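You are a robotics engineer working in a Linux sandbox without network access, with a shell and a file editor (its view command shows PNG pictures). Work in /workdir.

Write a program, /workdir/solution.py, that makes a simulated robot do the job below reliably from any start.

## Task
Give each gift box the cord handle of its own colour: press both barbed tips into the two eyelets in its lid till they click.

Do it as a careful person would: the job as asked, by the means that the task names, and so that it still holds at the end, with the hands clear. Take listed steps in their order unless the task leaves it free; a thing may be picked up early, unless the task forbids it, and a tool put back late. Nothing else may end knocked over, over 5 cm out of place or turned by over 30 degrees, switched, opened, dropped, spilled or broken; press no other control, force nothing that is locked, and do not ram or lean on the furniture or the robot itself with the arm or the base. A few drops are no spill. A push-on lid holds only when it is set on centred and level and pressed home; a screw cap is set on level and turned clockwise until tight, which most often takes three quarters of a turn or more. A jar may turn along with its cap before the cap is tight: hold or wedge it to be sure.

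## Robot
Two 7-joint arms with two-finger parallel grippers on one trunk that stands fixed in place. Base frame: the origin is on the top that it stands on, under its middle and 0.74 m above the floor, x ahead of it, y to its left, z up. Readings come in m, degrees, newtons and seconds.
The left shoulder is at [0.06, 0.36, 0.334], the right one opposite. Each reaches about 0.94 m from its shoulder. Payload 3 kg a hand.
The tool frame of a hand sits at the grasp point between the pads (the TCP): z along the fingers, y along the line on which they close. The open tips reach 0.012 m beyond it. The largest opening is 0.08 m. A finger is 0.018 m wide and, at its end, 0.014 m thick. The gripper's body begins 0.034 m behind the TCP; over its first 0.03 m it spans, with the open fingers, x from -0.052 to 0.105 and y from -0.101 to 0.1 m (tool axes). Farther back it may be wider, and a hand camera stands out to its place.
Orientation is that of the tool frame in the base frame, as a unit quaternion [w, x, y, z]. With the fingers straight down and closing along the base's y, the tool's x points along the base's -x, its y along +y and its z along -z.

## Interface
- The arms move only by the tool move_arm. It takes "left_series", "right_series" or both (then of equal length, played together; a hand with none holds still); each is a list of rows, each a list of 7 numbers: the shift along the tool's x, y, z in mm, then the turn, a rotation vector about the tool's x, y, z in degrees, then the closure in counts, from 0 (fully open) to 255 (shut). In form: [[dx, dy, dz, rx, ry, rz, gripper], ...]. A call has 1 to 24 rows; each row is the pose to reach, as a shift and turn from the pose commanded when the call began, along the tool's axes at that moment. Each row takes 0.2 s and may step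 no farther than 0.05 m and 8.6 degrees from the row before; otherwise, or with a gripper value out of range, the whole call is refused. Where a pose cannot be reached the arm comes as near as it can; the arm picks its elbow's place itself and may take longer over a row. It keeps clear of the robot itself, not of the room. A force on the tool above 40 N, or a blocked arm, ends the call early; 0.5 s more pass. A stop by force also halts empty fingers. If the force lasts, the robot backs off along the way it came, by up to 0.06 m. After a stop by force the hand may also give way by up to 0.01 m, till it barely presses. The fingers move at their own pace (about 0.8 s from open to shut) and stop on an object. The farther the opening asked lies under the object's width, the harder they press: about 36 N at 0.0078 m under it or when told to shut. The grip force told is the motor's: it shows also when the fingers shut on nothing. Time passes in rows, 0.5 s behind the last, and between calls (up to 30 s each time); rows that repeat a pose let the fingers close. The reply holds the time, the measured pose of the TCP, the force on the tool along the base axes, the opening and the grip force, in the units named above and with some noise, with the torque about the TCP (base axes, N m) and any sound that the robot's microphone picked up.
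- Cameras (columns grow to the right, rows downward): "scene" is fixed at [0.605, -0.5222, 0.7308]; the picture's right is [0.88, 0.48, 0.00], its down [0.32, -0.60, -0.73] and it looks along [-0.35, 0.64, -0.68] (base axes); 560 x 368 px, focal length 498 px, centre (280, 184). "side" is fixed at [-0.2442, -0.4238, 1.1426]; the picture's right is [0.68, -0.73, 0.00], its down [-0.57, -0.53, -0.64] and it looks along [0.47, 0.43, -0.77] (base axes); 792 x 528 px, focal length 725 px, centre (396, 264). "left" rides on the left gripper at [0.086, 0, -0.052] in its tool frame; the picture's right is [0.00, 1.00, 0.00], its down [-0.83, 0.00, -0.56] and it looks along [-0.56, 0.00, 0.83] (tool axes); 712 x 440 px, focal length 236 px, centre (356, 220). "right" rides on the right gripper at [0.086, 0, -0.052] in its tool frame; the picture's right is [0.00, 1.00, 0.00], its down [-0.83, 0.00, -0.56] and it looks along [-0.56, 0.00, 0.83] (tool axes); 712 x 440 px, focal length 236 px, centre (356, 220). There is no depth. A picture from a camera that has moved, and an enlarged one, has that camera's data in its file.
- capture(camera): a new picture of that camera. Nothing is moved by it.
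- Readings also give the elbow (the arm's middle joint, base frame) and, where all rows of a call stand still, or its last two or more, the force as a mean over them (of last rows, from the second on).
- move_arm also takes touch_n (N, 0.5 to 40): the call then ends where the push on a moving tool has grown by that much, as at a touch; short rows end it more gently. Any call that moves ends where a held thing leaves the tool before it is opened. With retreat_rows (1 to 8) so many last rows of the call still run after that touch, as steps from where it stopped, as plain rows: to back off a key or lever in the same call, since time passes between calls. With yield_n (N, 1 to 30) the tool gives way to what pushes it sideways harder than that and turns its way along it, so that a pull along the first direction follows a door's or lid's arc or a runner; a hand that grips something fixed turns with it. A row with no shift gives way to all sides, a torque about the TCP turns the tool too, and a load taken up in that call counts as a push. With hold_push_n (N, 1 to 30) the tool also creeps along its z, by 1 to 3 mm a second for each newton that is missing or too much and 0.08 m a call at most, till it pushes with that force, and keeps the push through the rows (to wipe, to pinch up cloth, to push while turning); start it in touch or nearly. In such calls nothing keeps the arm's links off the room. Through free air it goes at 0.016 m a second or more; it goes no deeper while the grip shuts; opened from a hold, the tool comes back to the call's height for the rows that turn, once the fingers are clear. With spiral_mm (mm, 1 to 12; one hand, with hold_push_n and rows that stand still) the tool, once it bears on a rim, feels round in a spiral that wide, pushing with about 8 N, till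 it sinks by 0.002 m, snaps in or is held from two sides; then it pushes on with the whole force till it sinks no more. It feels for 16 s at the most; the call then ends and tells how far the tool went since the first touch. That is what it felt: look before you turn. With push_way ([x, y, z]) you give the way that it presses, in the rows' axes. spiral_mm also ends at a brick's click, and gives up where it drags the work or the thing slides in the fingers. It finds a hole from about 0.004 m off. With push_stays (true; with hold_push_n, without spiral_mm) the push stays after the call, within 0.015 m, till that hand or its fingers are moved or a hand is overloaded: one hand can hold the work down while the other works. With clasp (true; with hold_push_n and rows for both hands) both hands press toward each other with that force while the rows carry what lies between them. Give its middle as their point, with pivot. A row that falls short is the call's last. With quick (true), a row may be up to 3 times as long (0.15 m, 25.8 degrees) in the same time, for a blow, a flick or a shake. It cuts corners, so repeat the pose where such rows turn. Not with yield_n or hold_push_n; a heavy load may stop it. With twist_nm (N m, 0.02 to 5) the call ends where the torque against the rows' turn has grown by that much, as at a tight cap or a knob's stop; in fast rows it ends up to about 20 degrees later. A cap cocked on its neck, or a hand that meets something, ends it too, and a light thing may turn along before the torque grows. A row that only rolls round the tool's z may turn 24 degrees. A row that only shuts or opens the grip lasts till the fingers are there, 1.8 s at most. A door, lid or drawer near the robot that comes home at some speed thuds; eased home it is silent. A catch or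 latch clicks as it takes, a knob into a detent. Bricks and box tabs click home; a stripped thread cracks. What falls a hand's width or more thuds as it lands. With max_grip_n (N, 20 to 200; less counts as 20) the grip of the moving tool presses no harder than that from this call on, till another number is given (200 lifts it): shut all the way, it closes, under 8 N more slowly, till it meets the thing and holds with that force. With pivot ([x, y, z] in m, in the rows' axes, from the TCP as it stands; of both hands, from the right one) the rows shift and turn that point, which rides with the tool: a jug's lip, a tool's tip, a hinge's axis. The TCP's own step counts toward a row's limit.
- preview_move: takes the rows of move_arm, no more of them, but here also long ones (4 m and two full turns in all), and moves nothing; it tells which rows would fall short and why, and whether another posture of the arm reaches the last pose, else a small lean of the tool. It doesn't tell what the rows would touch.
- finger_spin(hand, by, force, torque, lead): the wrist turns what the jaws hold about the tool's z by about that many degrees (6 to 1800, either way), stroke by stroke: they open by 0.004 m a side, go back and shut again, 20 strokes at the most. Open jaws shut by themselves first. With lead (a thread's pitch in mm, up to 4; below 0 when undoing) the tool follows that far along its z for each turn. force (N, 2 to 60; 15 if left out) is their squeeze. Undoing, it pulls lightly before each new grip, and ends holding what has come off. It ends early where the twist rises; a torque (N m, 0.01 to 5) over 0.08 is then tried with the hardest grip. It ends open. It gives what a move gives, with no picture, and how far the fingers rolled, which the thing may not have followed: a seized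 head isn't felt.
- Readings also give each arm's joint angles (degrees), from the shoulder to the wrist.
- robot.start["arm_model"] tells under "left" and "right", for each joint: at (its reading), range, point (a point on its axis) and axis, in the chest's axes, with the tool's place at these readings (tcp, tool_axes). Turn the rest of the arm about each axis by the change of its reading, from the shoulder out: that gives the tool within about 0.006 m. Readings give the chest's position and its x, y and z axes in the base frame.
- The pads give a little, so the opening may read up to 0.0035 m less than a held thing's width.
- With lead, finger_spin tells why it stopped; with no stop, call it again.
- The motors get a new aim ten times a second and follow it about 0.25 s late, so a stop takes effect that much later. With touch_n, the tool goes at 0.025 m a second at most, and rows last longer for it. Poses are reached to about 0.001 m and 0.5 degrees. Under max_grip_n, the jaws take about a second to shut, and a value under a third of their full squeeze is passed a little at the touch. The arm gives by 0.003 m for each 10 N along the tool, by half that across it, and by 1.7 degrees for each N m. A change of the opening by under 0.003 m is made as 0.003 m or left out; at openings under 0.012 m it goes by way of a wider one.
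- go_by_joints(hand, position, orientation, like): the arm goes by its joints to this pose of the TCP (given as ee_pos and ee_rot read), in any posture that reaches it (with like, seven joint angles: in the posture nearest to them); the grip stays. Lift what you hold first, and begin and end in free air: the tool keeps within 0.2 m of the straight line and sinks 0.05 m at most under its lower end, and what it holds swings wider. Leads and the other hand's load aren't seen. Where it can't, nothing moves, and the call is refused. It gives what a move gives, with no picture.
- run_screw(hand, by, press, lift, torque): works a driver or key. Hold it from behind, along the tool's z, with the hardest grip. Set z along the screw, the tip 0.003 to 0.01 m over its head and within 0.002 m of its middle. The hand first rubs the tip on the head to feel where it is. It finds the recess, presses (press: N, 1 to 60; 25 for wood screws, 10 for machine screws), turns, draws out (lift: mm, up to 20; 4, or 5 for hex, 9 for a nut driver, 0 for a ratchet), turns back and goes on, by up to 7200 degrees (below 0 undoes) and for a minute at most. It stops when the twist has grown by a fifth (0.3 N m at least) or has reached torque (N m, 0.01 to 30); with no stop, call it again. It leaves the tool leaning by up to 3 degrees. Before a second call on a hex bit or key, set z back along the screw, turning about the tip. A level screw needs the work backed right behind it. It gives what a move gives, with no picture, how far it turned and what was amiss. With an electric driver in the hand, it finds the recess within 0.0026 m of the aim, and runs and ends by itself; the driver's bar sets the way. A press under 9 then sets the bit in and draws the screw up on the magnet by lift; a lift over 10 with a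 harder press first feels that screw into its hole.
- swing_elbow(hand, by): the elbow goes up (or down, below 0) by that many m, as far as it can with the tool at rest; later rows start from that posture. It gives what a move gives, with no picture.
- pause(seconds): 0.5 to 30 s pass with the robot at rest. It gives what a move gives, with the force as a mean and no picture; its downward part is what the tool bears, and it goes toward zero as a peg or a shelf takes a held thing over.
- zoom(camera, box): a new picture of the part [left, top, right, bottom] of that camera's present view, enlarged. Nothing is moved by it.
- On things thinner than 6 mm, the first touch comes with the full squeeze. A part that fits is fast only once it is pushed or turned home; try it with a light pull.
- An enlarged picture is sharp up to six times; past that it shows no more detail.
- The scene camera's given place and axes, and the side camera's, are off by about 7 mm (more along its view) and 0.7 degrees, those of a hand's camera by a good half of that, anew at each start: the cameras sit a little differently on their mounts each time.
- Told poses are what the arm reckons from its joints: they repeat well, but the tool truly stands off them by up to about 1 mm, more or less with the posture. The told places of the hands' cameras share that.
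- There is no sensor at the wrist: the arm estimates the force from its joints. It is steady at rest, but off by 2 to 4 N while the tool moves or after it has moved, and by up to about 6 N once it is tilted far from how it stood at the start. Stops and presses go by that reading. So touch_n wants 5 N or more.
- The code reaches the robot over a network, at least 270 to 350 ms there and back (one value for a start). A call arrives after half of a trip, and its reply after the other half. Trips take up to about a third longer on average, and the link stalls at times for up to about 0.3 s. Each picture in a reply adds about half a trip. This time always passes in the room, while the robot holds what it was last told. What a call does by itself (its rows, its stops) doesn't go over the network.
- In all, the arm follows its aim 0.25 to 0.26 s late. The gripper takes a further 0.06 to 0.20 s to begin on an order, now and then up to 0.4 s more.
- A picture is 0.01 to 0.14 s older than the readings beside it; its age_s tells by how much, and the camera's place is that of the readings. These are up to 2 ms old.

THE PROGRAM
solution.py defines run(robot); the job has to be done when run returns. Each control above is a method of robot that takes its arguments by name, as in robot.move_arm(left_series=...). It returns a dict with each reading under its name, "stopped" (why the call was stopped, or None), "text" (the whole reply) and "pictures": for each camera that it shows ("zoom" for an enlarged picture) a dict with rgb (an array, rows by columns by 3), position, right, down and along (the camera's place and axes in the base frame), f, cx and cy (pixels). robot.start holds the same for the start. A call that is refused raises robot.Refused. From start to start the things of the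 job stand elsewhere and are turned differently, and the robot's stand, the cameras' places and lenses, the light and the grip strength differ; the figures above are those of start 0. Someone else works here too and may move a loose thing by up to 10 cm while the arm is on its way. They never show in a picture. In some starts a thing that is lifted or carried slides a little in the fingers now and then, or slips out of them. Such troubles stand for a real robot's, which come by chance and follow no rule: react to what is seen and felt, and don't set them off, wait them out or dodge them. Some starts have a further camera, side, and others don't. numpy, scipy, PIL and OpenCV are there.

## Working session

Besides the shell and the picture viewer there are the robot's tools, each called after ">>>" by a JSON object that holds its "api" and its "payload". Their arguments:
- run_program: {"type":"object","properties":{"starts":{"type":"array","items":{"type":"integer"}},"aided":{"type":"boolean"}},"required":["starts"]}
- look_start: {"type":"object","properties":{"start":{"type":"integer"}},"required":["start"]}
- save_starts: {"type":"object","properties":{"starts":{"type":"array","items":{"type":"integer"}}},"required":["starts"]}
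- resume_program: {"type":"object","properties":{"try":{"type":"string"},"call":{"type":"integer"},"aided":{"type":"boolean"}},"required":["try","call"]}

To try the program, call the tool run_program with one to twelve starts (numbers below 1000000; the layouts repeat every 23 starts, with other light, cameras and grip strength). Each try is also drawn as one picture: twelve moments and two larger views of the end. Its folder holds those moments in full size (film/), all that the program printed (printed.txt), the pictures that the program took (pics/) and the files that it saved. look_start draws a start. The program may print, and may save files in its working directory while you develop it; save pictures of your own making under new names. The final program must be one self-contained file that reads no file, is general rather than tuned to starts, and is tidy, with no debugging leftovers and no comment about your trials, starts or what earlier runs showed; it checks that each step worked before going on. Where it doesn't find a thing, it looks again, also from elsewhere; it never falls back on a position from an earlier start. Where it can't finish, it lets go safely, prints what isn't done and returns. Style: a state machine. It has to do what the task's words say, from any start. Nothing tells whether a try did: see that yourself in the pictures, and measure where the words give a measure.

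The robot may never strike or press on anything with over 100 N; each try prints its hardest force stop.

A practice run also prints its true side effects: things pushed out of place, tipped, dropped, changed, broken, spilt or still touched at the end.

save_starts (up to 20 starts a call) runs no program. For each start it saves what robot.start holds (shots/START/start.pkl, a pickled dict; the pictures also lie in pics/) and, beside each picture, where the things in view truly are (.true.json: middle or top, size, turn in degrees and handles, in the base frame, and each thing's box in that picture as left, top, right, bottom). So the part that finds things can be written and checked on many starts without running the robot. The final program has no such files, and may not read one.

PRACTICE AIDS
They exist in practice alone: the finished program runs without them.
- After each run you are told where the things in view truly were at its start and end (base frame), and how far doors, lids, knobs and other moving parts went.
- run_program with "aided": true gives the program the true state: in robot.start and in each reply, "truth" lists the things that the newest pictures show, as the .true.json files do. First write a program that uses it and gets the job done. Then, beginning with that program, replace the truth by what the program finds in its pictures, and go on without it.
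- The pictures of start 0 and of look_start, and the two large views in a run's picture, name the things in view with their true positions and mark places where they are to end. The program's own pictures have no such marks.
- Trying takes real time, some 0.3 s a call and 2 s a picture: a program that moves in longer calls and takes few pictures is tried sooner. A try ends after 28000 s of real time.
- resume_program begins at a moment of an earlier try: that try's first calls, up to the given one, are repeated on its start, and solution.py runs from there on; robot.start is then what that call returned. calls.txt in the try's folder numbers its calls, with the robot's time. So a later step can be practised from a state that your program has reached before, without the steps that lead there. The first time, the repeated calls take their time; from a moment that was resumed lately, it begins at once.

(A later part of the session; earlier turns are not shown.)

View /tmp/m.png

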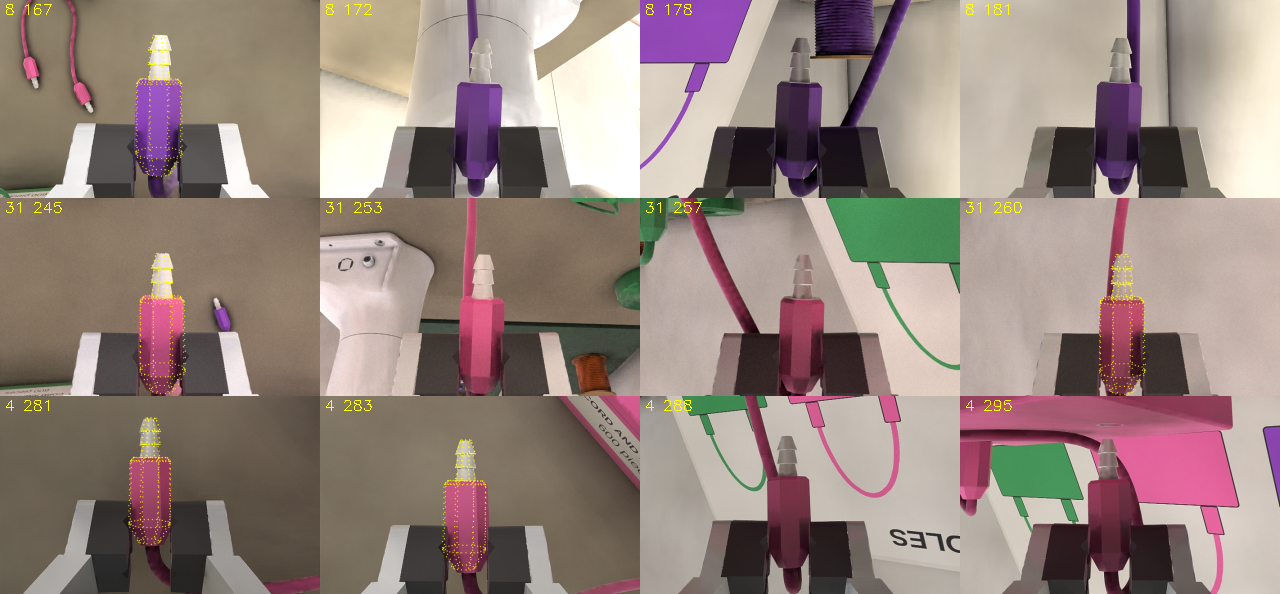

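```bash
cd /workdir && wc -l src/*.py && cat src/a_head.py src/b_view.py
```

```text
  168 src/a_head.py
  367 src/b_view.py
  201 src/c_arm.py
  442 src/d_world.py
  405 src/e_job.py
 1583 total
"""Give each gift box the cord handle of its own colour.

A tip is taken off the table with leaning fingers, turned barb-down and pressed
into an eyelet till it clicks. While the first tip is carried to its box, the
second is laid out on the table where a hand can take it next.

Lengths are in m and angles in degrees. A hand pose is (x, y, z, heading, tilt).
"""
from dataclasses import dataclass, field, replace
from itertools import product, takewhile

import cv2
import numpy as np
from scipy.ndimage import gaussian_filter1d, map_coordinates
from scipy.optimize import least_squares, minimize
from scipy.spatial.transform import Rotation

# The things.
USUAL_BOXES = 3
BOX_HALF = np.array([0.060, 0.0375, 0.030])
LID_Z = 0.0605
LID_AREA = 4 * BOX_HALF[0] * BOX_HALF[1]
EYELET_GAP = 0.072
EYELET_RADIUS = 0.0035
SLEEVE_LENGTH = 0.024
SLEEVE_RADIUS = 0.0063
BARB_LENGTH = 0.012
TIP_LENGTH = SLEEVE_LENGTH + BARB_LENGTH
CORD_LENGTH = 0.21
# A tip's outline: how far behind the nose, and how far from the axis.
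TIP_PROFILE = np.array([(0, 0), (0, 1.55), (4, 2.9), (4, 2.2), (8, 2.9), (8, 2.2), (12, 2.9),
                        (12, 5.15), (13, 6.0), (31.1, 6.0), (36.15, 3.05), (36.15, 0)]) / 1000

# The hand.
CAMERA_AT = np.array([0.086, 0.0, -0.052])
CAMERA_AXES = np.array([[0.0, 1.0, 0.0], [-0.827, 0.0, -0.562], [-0.562, 0.0, 0.827]]).T
PARK_JOINTS = np.array([0.0, -40.0, 0.0, 100.0, 0.0, 120.0, 0.0])

# The method.
GRIP_BACK = 0.019
HEEL_BACK = 0.088
OPENING = 0.028
CAGE = 0.018
CARRY_Z = 0.34
LAY_OUT = 0.165
TRAIL = 0.18
HOVER = 0.028
SLANTS = (43.0, 50.0, 36.0)
PRESS_HEADINGS = np.arange(-150.0, 151.0, 10.0)
# While the second tip lands: how far out from the eyelet, how high, how much more upright and how far swung the hand is.
LAY_OUT_PATH = ((0.175, 0.32, 35, 1.0), (0.175, 0.245, 30, 1.0), (0.12, 0.17, 15, 0.6), (0.06, 0.125, 5, 0.2))
# Camera places for a view of the table; distance, heading and tilt for views of the eyelets.
VIEWPOINTS = ((0.30, 0.0, 0.50), (0.24, 0.2, 0.40), (0.24, -0.2, 0.40), (0.42, 0.15, 0.42), (0.42, -0.15, 0.42))
CALIBRATION_VIEWS = ((0.2, 0.0, 15.0), (0.27, 55.0, -15.0), (0.2, 0.0, -25.0), (0.27, -55.0, -15.0))
# Where to feel for an eyelet: ahead of and to the left of where it was seen.
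SEARCH = np.array([(0, 0), (-1, 0), (1, 0), (-2, 0), (2, 0), (-0.5, 0.8), (0.5, -0.8), (0.5, 0.8), (-0.5, -0.8)]) * 0.0024
DETOUR_COST = 3.0
PATIENCE = 16

UP = np.array([0.0, 0.0, 1.0])
SIDE = np.array([0.0, 1.0, 0.0])
LEVEL = np.array([1.0, 1.0, 0.0])


# ---------------------------------------------------------------- geometry

def heading(angle):
    """Level unit vector(s) at this angle from the base's x."""
    a = np.radians(angle)
    return np.stack([np.cos(a), np.sin(a), np.zeros_like(a)], -1)


def bearing(vector):
    return float(np.degrees(np.arctan2(vector[1], vector[0])))


def length(vector):
    return np.sqrt(np.einsum("...i,...i", vector, vector))


def unit(vector):
    return vector / length(vector)[..., None]


def wrap(angle):
    return (angle + 180.0) % 360.0 - 180.0


def lean(angle, tilt):
    """Tool axes with the fingers leaning from straight down toward a heading, the camera behind them."""
    ahead, side = heading(angle), heading(np.add(angle, 90.0))
    t = np.radians(tilt)[..., None]
    x = -np.cos(t) * ahead - np.sin(t) * UP
    z = np.sin(t) * ahead - np.cos(t) * UP
    return np.stack([x, np.broadcast_to(side, x.shape), z], -1)


def frames(poses):
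    poses = np.asarray(poses, float)
    return poses[..., :3], lean(poses[..., 3], poses[..., 4])


def pose_with(tool_point, place, angle, tilt):
    """The pose that brings a point of the tool frame to a place."""
    return np.r_[place - lean(angle, tilt) @ tool_point, angle, tilt]


def raised(pose, by):
    return pose + np.r_[0.0, 0.0, by, 0.0, 0.0]


def at_height(pose, z):
    return raised(pose, z - pose[2])


def backed_off(pose):
    """The pose drawn back along the fingers and a little up."""
    return pose + np.r_[0.025 * UP - 0.06 * lean(*pose[3:])[:, 2], 0.0, 0.0]


def looking_at(target, distance, angle, tilt):
    """The pose that has the target in the middle of the hand camera's picture."""
    return pose_with(CAMERA_AT + distance * CAMERA_AXES[:, 2], target, angle, tilt)


def spin_of(turns):
    """The rotation vectors of rotation matrices, in radians."""
    sine = (turns[..., [2, 0, 1], [1, 2, 0]] - turns[..., [1, 2, 0], [2, 0, 1]]) / 2
    size = length(sine) + 1e-12
    return sine * (np.arctan2(size, (np.einsum("...ii", turns) - 1) / 2) / size)[..., None]


def block_distance(points, centre, angle, half):
    x, y, z = np.moveaxis(points - centre, -1, 0)
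    cos, sin = np.cos(np.radians(angle)), np.sin(np.radians(angle))
    out = np.abs([cos * x + sin * y, cos * y - sin * x, z]) - np.reshape(half, (3,) + (1,) * x.ndim)
    return np.sqrt((np.maximum(out, 0.0) ** 2).sum(0)) + np.minimum(out.max(0), 0.0)


def rod_distance(points, start, end, radius):
    offset, way = points - np.asarray(start, float), np.subtract(end, start)
    along, size = offset @ way, way @ way + 1e-12
    share = np.clip(along / size, 0.0, 1.0)
    return np.sqrt(np.abs(np.einsum("...i,...i", offset, offset) + share * (share * size - 2 * along))) - radius


def block_skin(low, high, spacing=21.0):
    """Points all over a block's faces, as spheres of no radius."""
    ticks = [np.linspace(a, b, int(np.ceil((b - a) / spacing)) + 1) for a, b in zip(low, high)]
    grid = np.array(list(product(*ticks)))
    skin = grid[((grid == low) | (grid == high)).any(1)]
    return np.c_[skin, np.zeros(len(skin))]


def hand_spheres():
    """The hand, its camera and the wrist as (x, y, z, radius) in the tool frame; the fingers are apart."""
    body = [block_skin((-17, -102, -60), (17, 102, -34)), block_skin((-28, -102, -110), (28, 102, -70)),
            block_skin((-52, -17, -83), (-30, 17, -45)), block_skin((75, -14, -84), (110, 14, -49)),
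            [(x, 0, -105 + 0.4 * x, 8) for x in (40, 55, 70)],
            [(0, 0, z, 48) for z in (-130, -165, -200, -235)],
            [(0, y, -145, 25) for y in (-70, 70)]]
    gap = OPENING * 500
    fingers = [(x, side * (gap + y), z, 0) for x in (-9, 9) for side in (-1, 1)
               for y, z in ((0, 12), (14, 12), (14, -6), (26, -24))]
    return np.vstack(body) / 1000, np.array(fingers) / 1000


HAND_BODY, HAND_FINGERS = hand_spheres()


# ---------------------------------------------------------------- pictures

class View:
    """A picture with its camera; the mount is the camera's shift and turn from its told place."""

    def __init__(self, picture, mount):
        self.picture = picture
        self.rgb = picture["rgb"]
        self.focal, self.middle = picture["f"], np.array([picture["cx"], picture["cy"]])
        told = np.array([picture["right"], picture["down"], picture["along"]]).T
        self.origin = picture["position"] + told @ mount[:3]
        self.axes = told @ Rotation.from_rotvec(mount[3:]).as_matrix()

    def pixels(self, points):
        """Array coordinates (column, row) of points."""
        seen = (points - self.origin) @ self.axes
        return self.middle - 0.5 + self.focal * seen[..., :2] / np.maximum(seen[..., 2:], 1e-3)

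    def rays(self, pixels):
        flat = (pixels + 0.5 - self.middle) / self.focal
        return unit(np.concatenate([flat, np.ones_like(flat[..., :1])], -1) @ self.axes.T)

    def on_level(self, pixels, z):
        rays = self.rays(np.asarray(pixels, float))
        return self.origin + rays * ((z - self.origin[2]) / np.minimum(rays[..., 2:], -1e-3))

    def shows(self, points):
        """Whether all these points are in the picture and are seen well from above."""
        pixels, steep = self.pixels(points), unit(self.origin - points)[..., 2] > 0.4
        return bool(steep.all() and (pixels > 0).all() and (pixels < self.rgb.shape[1::-1]).all())

    def sample(self, points):
        """The colours seen at a grid of points; black where the picture doesn't reach."""
        where = self.pixels(points).astype(np.float32)
        return cv2.remap(self.rgb, where[..., 0], where[..., 1], cv2.INTER_LINEAR)


class Flat:
    """What a view shows of a level square, redrawn as seen from straight above."""

    def __init__(self, view, middle, reach, step):
        ticks = np.arange(-reach, reach + step / 2, step)
        self.step = step
        self.points = middle + np.stack([*np.meshgrid(ticks, ticks, indexing="ij"), np.zeros((len(ticks),) * 2)], -1)
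        self.rgb = view.sample(self.points).astype(np.float32)

    def cells(self, points):
        return (points - self.points[0, 0])[..., :2] / self.step

    def at(self, layer, points):
        return map_coordinates(layer, np.moveaxis(self.cells(points), -1, 0), order=1)

    def disc(self, radius):
        size = int(radius / self.step)
        return (np.hypot(*np.mgrid[-size:size + 1, -size:size + 1]) <= radius / self.step).astype(np.uint8)

    def blur(self, layer, sigma):
        return cv2.GaussianBlur(layer.astype(np.float32), (0, 0), sigma / self.step)

    def outline(self, points):
        """The cells inside the convex hull of points."""
        hull = cv2.convexHull(np.round(16 * self.cells(points)[:, ::-1]).clip(-1e6, 1e6).astype(np.int32))
        return cv2.fillConvexPoly(np.zeros(self.rgb.shape[:2], np.uint8), hull, 1, shift=4) > 0

    def joins(self, mask, one, other):
        """Whether two points lie on the same piece of a mask."""
        pieces = cv2.connectedComponents(mask.astype(np.uint8))[1]
        rows, columns = self.cells(np.array([one, other])).astype(int).clip(0, len(pieces) - 1).T
        return len(set(pieces[rows, columns])) == 1

    def blobs(self, mask, radius):
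        """The mask's parts that are thick enough to hold a disc."""
        count, labels = cv2.connectedComponents(cv2.morphologyEx(mask.astype(np.uint8), cv2.MORPH_OPEN,
                                                                 self.disc(radius)))
        return [labels == label for label in range(1, count)]


def colour_plane(rgb):
    """Each colour as a complex number: its angle is the hue and its size the saturation."""
    rgb = rgb.astype(np.float32)
    return rgb @ np.exp(2j * np.pi / 3 * np.arange(3)).astype(np.complex64) / (rgb.max(-1) + 10)


def tint(rgb, hue):
    """How much each colour is of this hue, from 0 to 1."""
    colour = colour_plane(rgb) * np.complex64(np.exp(-1j * np.radians(hue)))
    return np.clip((colour.real - 1.1 * np.abs(colour.imag)) / 0.4, 0.0, 1.0)


def vivid_hues(view):
    """The hues of the strongly coloured things in a view."""
    colour = colour_plane(cv2.blur(view.rgb, (3, 3)))
    counts = np.histogram(np.angle(colour[np.abs(colour) > 0.4], deg=True), 360, (-180, 180))[0]
    counts = gaussian_filter1d(counts.astype(float), 5.0, mode="wrap")
    tallest = np.max([np.roll(counts, shift) for shift in range(-25, 26)], 0)
    return np.flatnonzero((counts == tallest) & (counts > 0.03 * counts.max())) - 179.5


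def polish(score, start, steps):
    """The nearby arguments that give the highest score, and that score."""
    simplex = np.vstack([np.zeros(len(steps)), np.eye(len(steps))])
    best = minimize(lambda change: -score(start + change * steps), simplex[0], method="Nelder-Mead",
                    options={"initial_simplex": simplex, "xatol": 0.03, "fatol": 1e-3})
    return start + best.x * steps, -best.fun


def find_eyelet(view, near, reach):
    """The middle of the pale or dark dot on a lid within reach of a place, or None."""
    flat = Flat(view, near, reach + 0.009, 0.0004)
    chroma = flat.blur(flat.rgb.max(-1) - flat.rgb.min(-1), 0.0005)
    lid = np.median(chroma)
    if lid < 15:
        return None
    lack = np.clip(1 - chroma / lid, 0.0, 1.0)
    dot = flat.disc(0.8 * EYELET_RADIUS)
    round_it = heading(np.arange(0.0, 360.0, 30.0)) * 0.007
    inside = cv2.filter2D(lack, -1, dot / dot.sum())
    within = np.linalg.norm(flat.points - near, axis=-1) < reach
    places = flat.points[within]
    contrast = inside[within] - np.sort(flat.at(lack, places[:, None] + round_it), 1)[:, -2]
    if contrast.max() < 0.2:
        return None
    middle = places[contrast.argmax()]
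    level = 0.4 * flat.at(inside, middle[None])[0]
    for _ in range(3):
        weight = np.clip(lack - level, 0.0, level) * (np.linalg.norm(flat.points - middle, axis=-1) < 0.0058)
        middle = np.average(flat.points.reshape(-1, 3), 0, weight.ravel() + 1e-9)
    return middle


def find_box(view, hue, farthest):
    """The box of this hue by its outline, no farther ahead than given, or None."""
    flat = Flat(view, np.array([0.35, 0.0, LID_Z]), 0.52, 0.004)
    found = []
    for blob in flat.blobs(tint(flat.rgb, hue) > 0.5, 0.016):
        if not 0.6 < blob.sum() * flat.step ** 2 / LID_AREA < 3.5:
            continue
        middle = flat.points[blob].mean(0)
        if middle[0] > farthest or not view.shows(middle):
            continue
        near = Flat(view, middle, 0.13, 0.0015)
        parts = near.blobs(tint(near.rgb, hue) > 0.5, 0.004)
        if not parts:
            continue
        shape = max(parts, key=np.sum)

        def match(values):
            corners = Box(hue, np.r_[values[:2], LID_Z], values[2]).corners()
            lid, whole = near.outline(corners[1::2]), near.outline(view.on_level(view.pixels(corners), LID_Z))
            return ((shape & lid).sum() - (shape & ~whole).sum()) * near.step ** 2 / LID_AREA

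        first = max((np.r_[middle[:2], angle] for angle in range(0, 180, 15)), key=match)
        found.append(polish(match, first, np.array([0.008, 0.008, 8.0])))
    values, score = max(found, key=lambda fit: fit[1], default=(np.zeros(3), 0.0))
    box = Box(hue, np.r_[values[:2], LID_Z], values[2])
    return box if score > 0.87 and view.shows(box.corners()[1::2]) else None


def settle_on_eyelets(view, box, reach=0.008):
    """Move a box onto those of its empty eyelets that the view shows, and tell how many they are."""
    seen = {which: find_eyelet(view, box.eyelet(which), reach) for which in (0, 1) if not box.seated[which]}
    seen = {which: place for which, place in seen.items() if place is not None}
    if len(seen) == 2:
        if abs(np.linalg.norm(seen[1] - seen[0]) - EYELET_GAP) > 0.004:
            return 0
        box.angle = bearing(seen[1] - seen[0])
    if seen:
        box.middle = box.middle + np.mean([place - box.eyelet(which) for which, place in seen.items()], 0)
    return len(seen)


def patch(along, across):
    return np.array(list(product(along, across))) / 1000


SLEEVE_SPOTS = patch(np.arange(-18.5, 0, 3.4), (-4.5, -1.5, 1.5, 4.5))
BESIDE_SPOTS = patch(np.arange(-17.0, 0, 3.0), (-8.5, 8.5))
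AHEAD_SPOTS = patch((1.5, 4.0), (-4.5, -1.5, 1.5, 4.5))
BARB_SPOTS = patch((3.0, 5.0, 7.0, 9.0), (-1.0, 1.0))
BESIDE_BARB_SPOTS = patch((4.0, 8.0), (-7.0, 7.0))
CORD_SPOTS = patch((-25.0, -28.0), (0.0,))


class Traces:
    """What a view shows of one box's handle in a square of the table."""

    def __init__(self, view, box, boxes, middle, reach, step):
        self.box, self.boxes = box, boxes
        self.flat = flat = Flat(view, np.r_[middle[:2], SLEEVE_RADIUS], reach, step)
        self.colour = colour = tint(flat.rgb, box.hue)
        for other in boxes:
            hidden = flat.outline(view.on_level(view.pixels(other.corners()), SLEEVE_RADIUS))
            colour[cv2.dilate(hidden.astype(np.uint8), flat.disc(0.003)) > 0] = 0.0
        for blob in flat.blobs(colour > 0.5, 0.012):
            colour[cv2.dilate(blob.astype(np.uint8), flat.disc(0.006)) > 0] = 0.0
        self.soft, self.light = flat.blur(colour, 0.0007), flat.blur(np.log(flat.rgb.min(-1) + 10), 0.0007)

    @property
    def places(self):
        """The places that the handle covers."""
        return self.flat.points[self.colour > 0.35]

    def marks(self, values):
        """For a sleeve's front and heading: the colour on, beside and ahead of it, the barb and the cord."""
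        axes = np.array([heading(values[2]), heading(values[2] + 90.0)])

        def mean(layer, spots):
            return self.flat.at(layer, np.r_[values[:2], 0.0] + spots @ axes).mean()

        barb = np.clip(mean(self.light, BARB_SPOTS) - mean(self.light, BESIDE_BARB_SPOTS), -0.3, 0.6)
        return (mean(self.soft, SLEEVE_SPOTS), mean(self.soft, BESIDE_SPOTS), mean(self.soft, AHEAD_SPOTS),
                barb, mean(self.soft, CORD_SPOTS))

    def match(self, values):
        return np.dot(self.marks(values), (1.0, -0.6, -0.45, 0.4, 0.1))

    def tip_near(self, values):
        values, score = polish(self.match, values, np.array([0.002, 0.002, 8.0]))
        return Tip(self.box, np.r_[values[:2], SLEEVE_RADIUS], wrap(values[2]), score)

    def tips(self):
        """The tips that lie flat, the clearest first."""
        flat, found, tips = self.flat, [], []
        for blob in flat.blobs(self.colour > 0.5, 0.004):
            places = flat.points[blob][:, :2]
            order = places[np.argsort(places @ np.linalg.eigh(np.cov(places.T))[1][:, 1])]
            for part in np.array_split(order, int(np.clip(len(order) * flat.step ** 2 / 0.00016, 1, 6))):
                guesses = (np.r_[part.mean(0) + 0.011 * heading(angle)[:2], angle] for angle in range(0, 360, 15))
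                found.append(self.tip_near(max(guesses, key=self.match)))
        for tip in sorted(found, key=lambda tip: -tip.score):
            has_barb = self.marks(np.r_[tip.front[:2], tip.angle])[3] > 0.08
            if tip.score > 0.68 and has_barb and all(tip.is_apart_from(other) for other in tips):
                tips.append(tip)
        if len(tips) > 1:
            any_colour = np.max([tint(flat.rgb, other.hue) for other in self.boxes], 0)
            ends = tips[0].middle, tips[1].middle
            covered = flat.joins(any_colour > 0.15, *ends) and not flat.joins(self.colour > 0.15, *ends)
            tips[0].covered = tips[1].covered = covered
        return tips


def fit_mount(views, eyelets):
    """The camera's shift and turn that make these views agree on the eyelets, or None if they show too few."""
    sightings = []
    for view in views:
        seen = {k: find_eyelet(view, eyelet, 0.018) for k, eyelet in enumerate(eyelets)}
        seen = {k: view.pixels(place) for k, place in seen.items() if place is not None}
        if seen:
            sightings.append((view.picture, list(seen), np.array(list(seen.values()))))
    if len(sightings) < 4:
        return None

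    def misses(values):
        mount, places = values[:6], values[6:].reshape(-1, 2)
        parts = [(View(picture, mount).on_level(pixels, LID_Z)[:, :2] - places[which]).ravel() / 0.0003
                 for picture, which, pixels in sightings]
        return np.concatenate(parts + [mount / np.repeat([0.004, 0.008], 3), (places - eyelets[:, :2]).ravel() / 0.02])

    values = np.r_[np.zeros(6), eyelets[:, :2].ravel()]
    for scale in (10.0, 1.0):
        fit = least_squares(misses, values, loss="cauchy", f_scale=scale, x_scale=0.001)
        values = fit.x
    return values[:6] if np.median(np.abs(fit.fun)) < 2.0 else None


def tip_edges():
    """Points on the edges of an eight-sided tip that points along x, from its nose.

    Each row has the place, the edge's direction, the normals of the faces that meet
    there, and whether the edge is on the round barb and so shows only as an outline.
    """
    def corner(ring, angle):
        back, radius = TIP_PROFILE[ring]
        return np.r_[-back, radius / np.cos(np.pi / 8) * heading(angle)[:2]]

    def normal(ring, angle):
        back, wider = TIP_PROFILE[ring + 1] - TIP_PROFILE[ring]
        return np.r_[wider, back * heading(angle)[:2]]

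    edges = []
    for ring, angle in product(range(1, len(TIP_PROFILE) - 1), np.arange(0.0, 360.0, 45.0)):
        start, face = corner(ring, angle + 22.5), normal(ring, angle)
        edges.append((start, corner(ring, angle - 22.5), face, normal(ring - 1, angle), False))
        if TIP_PROFILE[ring + 1, 0] > TIP_PROFILE[ring, 0]:
            edges.append((start, corner(ring + 1, angle + 22.5), face, normal(ring, angle + 45.0),
                          TIP_PROFILE[ring, 0] < BARB_LENGTH))
    rows = []
    for start, end, *rest in edges:
        count = int(np.linalg.norm(end - start) / 0.0016) + 1
        rows += [np.hstack([start + (end - start) * (k + 0.5) / count, unit(end - start), *rest]) for k in range(count)]
    return np.array(rows)


TIP_EDGES = tip_edges()


class Edges:
    """Which way a view's edges run, with faint and strong ones made alike."""

    def __init__(self, view, blur):
        smooth = cv2.GaussianBlur(np.sqrt(view.rgb.astype(np.float32) + 4), (0, 0), blur)
        down, right = np.gradient(smooth, axis=(0, 1))
        twice = ((right + 1j * down) ** 2).sum(-1)
        size = np.sqrt(np.abs(twice)).astype(np.float32)
        twice /= (size + 1e-6) * (cv2.dilate(size, np.ones((2 * int(2 * blur) + 1,) * 2, np.uint8)) + 0.08 / blur)
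        self.view, self.layer = view, np.dstack([twice.real, twice.imag]).astype(np.float32)

    def match(self, noses, axes):
        """How well a tip with each of these noses and axes fits the edges, from 0 to 1."""
        place, way, one, other = np.split(TIP_EDGES[:, :12], 4, axis=1)
        eye = (self.view.origin - noses)[:, None] @ axes - place
        one, other = (eye * one).sum(-1) > 0, (eye * other).sum(-1) > 0
        seen = np.where(TIP_EDGES[:, 12] > 0, one ^ other, one | other)
        pixels, further = (self.view.pixels(noses[:, None] + points @ axes.transpose(0, 2, 1))
                           for points in (place, place + 1e-4 * way))
        angle = 2 * np.arctan2(*np.moveaxis(further - pixels, -1, 0)[::-1])
        found = cv2.remap(self.layer, pixels.astype(np.float32), None, cv2.INTER_LINEAR)
        across = -found[..., 0] * np.cos(angle) - found[..., 1] * np.sin(angle)
        return (seen * np.maximum(across, 0.0)).sum(1) / seen.sum(1)


def fit_tip(view, tips_at, ticks):
    """The values at which a tip fits a view best, and how well; the search starts from a grid of ticks.

    tips_at gives the noses and the axes for rows of values.
    """
    steps = np.array([row[1] - row[0] for row in ticks])
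    moves = np.array([move for move in product((-1, 0, 1), repeat=len(ticks)) if np.abs(move).sum() <= 2])
    values = np.array(list(product(*ticks)), float)
    edges = Edges(view, 3.0)
    scores = np.concatenate([edges.match(*tips_at(part)) for part in np.array_split(values, len(values) // 400 + 1)])
    for blur, share, rounds, kept in ((3.0, 0.45, 3, 12), (1.8, 0.22, 4, 6), (1.2, 0.09, 6, 3)):
        edges, values = Edges(view, blur), values[np.argsort(-scores)[:kept]]
        for _ in range(rounds):
            near = values[:, None] + share * steps * moves
            scores = edges.match(*tips_at(near.reshape(-1, len(ticks)))).reshape(near.shape[:2])
            values, scores = near[np.arange(len(near)), scores.argmax(1)], scores.max(1)
    return values[scores.argmax()], scores.max()


def rolled(along, side, roll):
    """Axes of tips with these directions, rolled about them."""
    cos, sin = np.moveaxis(heading(roll)[..., :2, None], -2, 0)
    third = np.cross(along, side)
    return np.stack([along, cos * side + sin * third, cos * third - sin * side], -1)


def fit_hold(view, place, turn, hold):
    """How the tip sits in the fingers by the hand's own view, or None if it isn't seen there."""
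    ray = unit(hold.middle - CAMERA_AT)
    shifts = np.array([np.cross(ray, SIDE), SIDE, ray]) / 1000

    def tips_at(values):
        along = heading(hold.slant + values[:, 3])[:, [0, 2, 1]]
        noses = hold.middle + values[:, :3] @ shifts + TIP_LENGTH / 2 * along
        return place + noses @ turn.T, turn @ rolled(along, SIDE, values[:, 4])

    values, score = fit_tip(view, tips_at, [np.arange(-10, 10.1, 0.625), np.arange(-1.5, 1.6, 0.75), (-6, 0, 6),
                                            np.arange(-24, 25, 12), (0, 22.5)])
    if score < 0.39:
        return None
    if abs(values[2]) < 3.0 and abs(values[3]) < 4.0:
        # Distance and slant are the least sure, so a small change in them is mostly noise.
        values[2:4] *= 0.2
    return Hold((tips_at(values[None])[0][0] - place) @ turn, wrap(hold.slant + values[3]))
```

```bash
cd /workdir && cat src/c_arm.py
```

```text
# ---------------------------------------------------------------- the arms

class Chain:
    """An arm's kinematics, for many postures at once."""

    def __init__(self, model, chest):
        self.rest = np.array(model["at"])
        self.low, self.high = np.array(model["range"]).T
        self.points = np.array(model["point"]) + chest
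        self.axes = unit(np.array(model["axis"]))
        crosses = [np.cross(np.eye(3), axis) for axis in self.axes]
        self.terms = [np.c_[cross, cross @ cross, *line] for cross, *line in zip(crosses, self.points, self.axes)]
        self.tcp = np.array(model["tcp"]) + chest
        self.tool = np.array(model["tool_axes"]).T

    def forward(self, joints):
        """The tool's places and axes, and each joint's point and axis."""
        count = len(joints)
        turn, shift = np.eye(3)[..., None].repeat(count, 2), np.zeros((3, count))
        points, axes = np.zeros((7, 3, count)), np.zeros((7, 3, count))
        for i, angle in enumerate(np.radians(joints - self.rest).T):
            terms = self.terms[i].T @ turn
            points[i], axes[i] = terms[:, 6] + shift, terms[:, 7]
            turn = turn + np.sin(angle) * terms[:, :3] + (1 - np.cos(angle)) * terms[:, 3:6]
            shift = points[i] - self.points[i] @ turn
        return [np.moveaxis(part, -1, 0) for part in (self.tcp @ turn + shift, self.tool.T @ turn, points, axes)]

    def seeds(self, place, turn):
        """First guesses for each tool pose, with the elbow and the wrist in several postures."""
        postures = np.array([(swing, 30, -0.7 * swing, 130, wrist, 30, 0)
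                             for swing in (-40, -20, 0, 25, 45, 62, 80) for wrist in (-120, 0, 120)], float)
        joints = np.tile(postures, (len(place), 1))
        place, turn = np.repeat(place, len(postures), 0), np.repeat(turn, len(postures), 0)
        reach = place - 0.2 * turn[:, :, 2] - self.points[0]
        joints[:, 0] += np.degrees(np.arctan2(reach[:, 1], reach[:, 0])) * self.axes[0, 2]
        _, tool, _, axes = self.forward(joints)
        rest = tool.transpose(0, 2, 1) @ turn
        roll = np.arctan2(rest[:, 1, 0] - rest[:, 0, 1], rest[:, 0, 0] + rest[:, 1, 1])
        joints[:, 6] += np.degrees(roll) * np.sign((axes[:, 6] * tool[:, :, 2]).sum(1))
        return joints, len(postures)

    def solve(self, place, turn, joints, fresh=False, lever=0.3):
        """Joint angles near the given ones, and how far inside their ranges they are (below 0: no solution).

        A fresh guess first keeps its shoulder's swing, then gives it up to get off the joints' limits.
        The lever weighs the tool's turn against its place.
        """
        middle, span = (self.low + self.high) / 2, (self.high - self.low) / 2
        for left in range(18 if fresh else 7, 0, -1):
            at, tool, points, axes = self.forward(joints)
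            error = np.c_[place - at, lever * spin_of(turn @ tool.transpose(0, 2, 1))]
            slope = np.concatenate([np.cross(axes, at[:, None] - points), lever * axes], 2)
            wish = np.zeros_like(joints)
            if left > 9:
                slope[:, 0] = 0.0
            elif fresh and left > 2:
                joints = middle + wrap(joints - middle)
                wish = np.radians(np.sign(middle - joints) * np.clip(np.abs(joints - middle) - span + 16, 0, 16))
            error_left = error - np.einsum("nj,njk->nk", wish, slope)
            inner = slope.transpose(0, 2, 1) @ slope + 1e-4 * np.eye(6)
            step = wish + (slope @ np.linalg.solve(inner, error_left[..., None]))[..., 0]
            joints = joints + np.degrees(step * np.minimum(1.0, 0.6 / (np.abs(step).max(1, keepdims=True) + 1e-9)))
        margin = (span - np.abs(joints - middle)).min(1)
        return joints, np.where(length(error) < 0.002, margin, -99.0)

    def link_spheres(self, joints):
        """The elbow, the forearm and the wrist as spheres' middles."""
        points, axes = self.forward(joints)[2:]
        share = np.linspace(0.0, 1.0, 6)[:, None]
        elbow, across = points[:, 3, None], 0.05 * axes[:, 3, None]
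        forearm = elbow * (1 - share) + points[:, 5, None] * share
        return np.concatenate([elbow + across, elbow - across, forearm], 1)

    def parked_line(self):
        """A line through the parked arm, from its foot to its hand."""
        place, _, points, _ = self.forward(PARK_JOINTS[None])
        return [points[0, 0] * LEVEL, points[0, 0], points[0, 2], points[0, 5], place[0] + 0.05 * UP]


class Arm:
    """One arm: its readings, its moves and its camera."""

    def __init__(self, robot, side):
        self.robot, self.side = robot, side
        self.chain = Chain(robot.start["arm_model"][side], np.array(robot.start["chest position"]))
        self.neighbour = [point * [1, -1, 1] for point in self.chain.parked_line()]
        self.reply = robot.start
        self.closure = 0.0
        self.mount = np.zeros(6)
        self.parked = False
        lens = robot.start["pictures"][side]
        self.focal, self.picture_size = lens["f"], np.array(lens["rgb"].shape[1::-1])

    def read(self, name):
        return np.array(self.reply[f"{self.side}_{name}"], float)

    @property
    def place(self):
        return self.read("ee_pos")

    @property
    def turn(self):
        return Rotation.from_quat(np.roll(self.read("ee_rot"), -1)).as_matrix()

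    @property
    def joints(self):
        return self.read("joint angles")

    @property
    def pose(self):
        turn = self.turn
        angle = bearing(turn[:, 1]) - 90.0
        return np.r_[self.place, angle, np.degrees(np.arctan2(turn[:, 2] @ heading(angle), -turn[2, 2]))]

    @property
    def holds(self):
        """Whether the fingers are shut on something as thick as a tip."""
        return self.closure > 250 and 0.008 < self.read("gripper_width") < 0.015

    def send(self, rows, **options):
        self.reply = self.robot.move_arm(**{f"{self.side}_series": rows}, **options)
        return not self.reply["stopped"]

    def row(self, origin, place, turn):
        shift = origin[1].T @ (place - origin[0]) * 1000
        spin = Rotation.from_matrix(origin[1].T @ turn).as_rotvec(degrees=True)
        return [*map(float, shift), *map(float, spin), self.closure]

    def steps(self, poses, stride, swing):
        """Tool frames from here through the poses, no more than a stride and a swing apart."""
        steps = [(self.place, self.turn)]
        for place, turn in zip(*frames(poses)):
            last_place, last_turn = steps[-1]
            spin = Rotation.from_matrix(last_turn.T @ turn).as_rotvec(degrees=True)
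            count = int(max(np.linalg.norm(place - last_place) / stride, np.linalg.norm(spin) / swing)) + 1
            steps += [(last_place + (place - last_place) * share,
                       last_turn @ Rotation.from_rotvec(spin * share, degrees=True).as_matrix())
                      for share in np.arange(1, count + 1) / count]
        return steps

    def reaches(self, poses):
        """Whether the robot expects to get through these poses from its present posture."""
        steps = self.steps(poses, 0.25, 30.0)
        rows = [self.row(steps[0], *step) for step in steps[1:25]]
        return "short" not in self.robot.preview_move(**{f"{self.side}_series": rows})["text"]

    def follow(self, poses, stride=0.035, **options):
        """Go through the poses in straight lines; tell whether the last one was reached."""
        steps = self.steps(poses, stride, 7.5)
        for first in range(0, len(steps) - 1, 22):
            if not self.send([self.row(steps[first], *step) for step in steps[first + 1:first + 23]], **options):
                return False
        return self.is_at(*steps[-1])

    def is_at(self, place, turn):
        off = Rotation.from_matrix(self.turn.T @ turn).magnitude()
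        return np.linalg.norm(self.place - place) < 0.005 and np.degrees(off) < 3.0

    def nudge(self, shift, **options):
        """Shift the commanded pose by a short step in base axes."""
        row = self.row((np.zeros(3), self.turn), np.asarray(shift, float), self.turn)
        return self.send([row, row], **options)

    def set_opening(self, width):
        self.closure = float(255 * (1 - width / 0.08))

    def grip(self, width):
        self.set_opening(width)
        self.send([[0, 0, 0, 0, 0, 0, self.closure]] * 3)

    def swing_to(self, joints, splits=2):
        """Go to a posture by the joints, in shorter legs if need be; tell whether that worked."""
        place, turn = (part[0] for part in self.chain.forward(joints[None])[:2])
        quaternion = np.roll(Rotation.from_matrix(turn).as_quat(), 1)
        try:
            self.reply = self.robot.go_by_joints(hand=self.side, position=place.tolist(),
                                                 orientation=quaternion.tolist(), like=joints.tolist())
        except self.robot.Refused:
            return splits > 0 and all(self.swing_to(stop, splits - 1) for stop in ((self.joints + joints) / 2, joints))
        return self.is_at(place, turn) and not self.reply["stopped"]

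    def from_camera(self, point):
        return CAMERA_AXES.T @ (self.turn.T @ (point - self.place) - CAMERA_AT)

    def sees(self, point):
        """Whether a point is in the part of the camera's picture that the fingers leave free."""
        right, down, along = self.from_camera(point)
        return abs(right) < 1.35 * along and -0.85 * along < down < 0.05 * along

    def look(self, target=None, radius=None):
        """A picture from the hand's camera: all of it, or enlarged about a target."""
        if target is None:
            return View(self.robot.capture(camera=self.side)["pictures"][self.side], self.mount)
        seen = self.from_camera(target)
        depth, size = max(seen[2], 0.02), self.picture_size
        half = size / size[1] * np.clip(self.focal * radius / depth, size[1] / 12, size[1] / 2)
        middle = np.clip(size / 2 + self.focal * seen[:2] / depth, half, size - half)
        box = np.round(np.r_[middle - half, middle + half]).astype(int).tolist()
        return View(self.robot.zoom(camera=self.side, box=box)["pictures"]["zoom"], self.mount)
```

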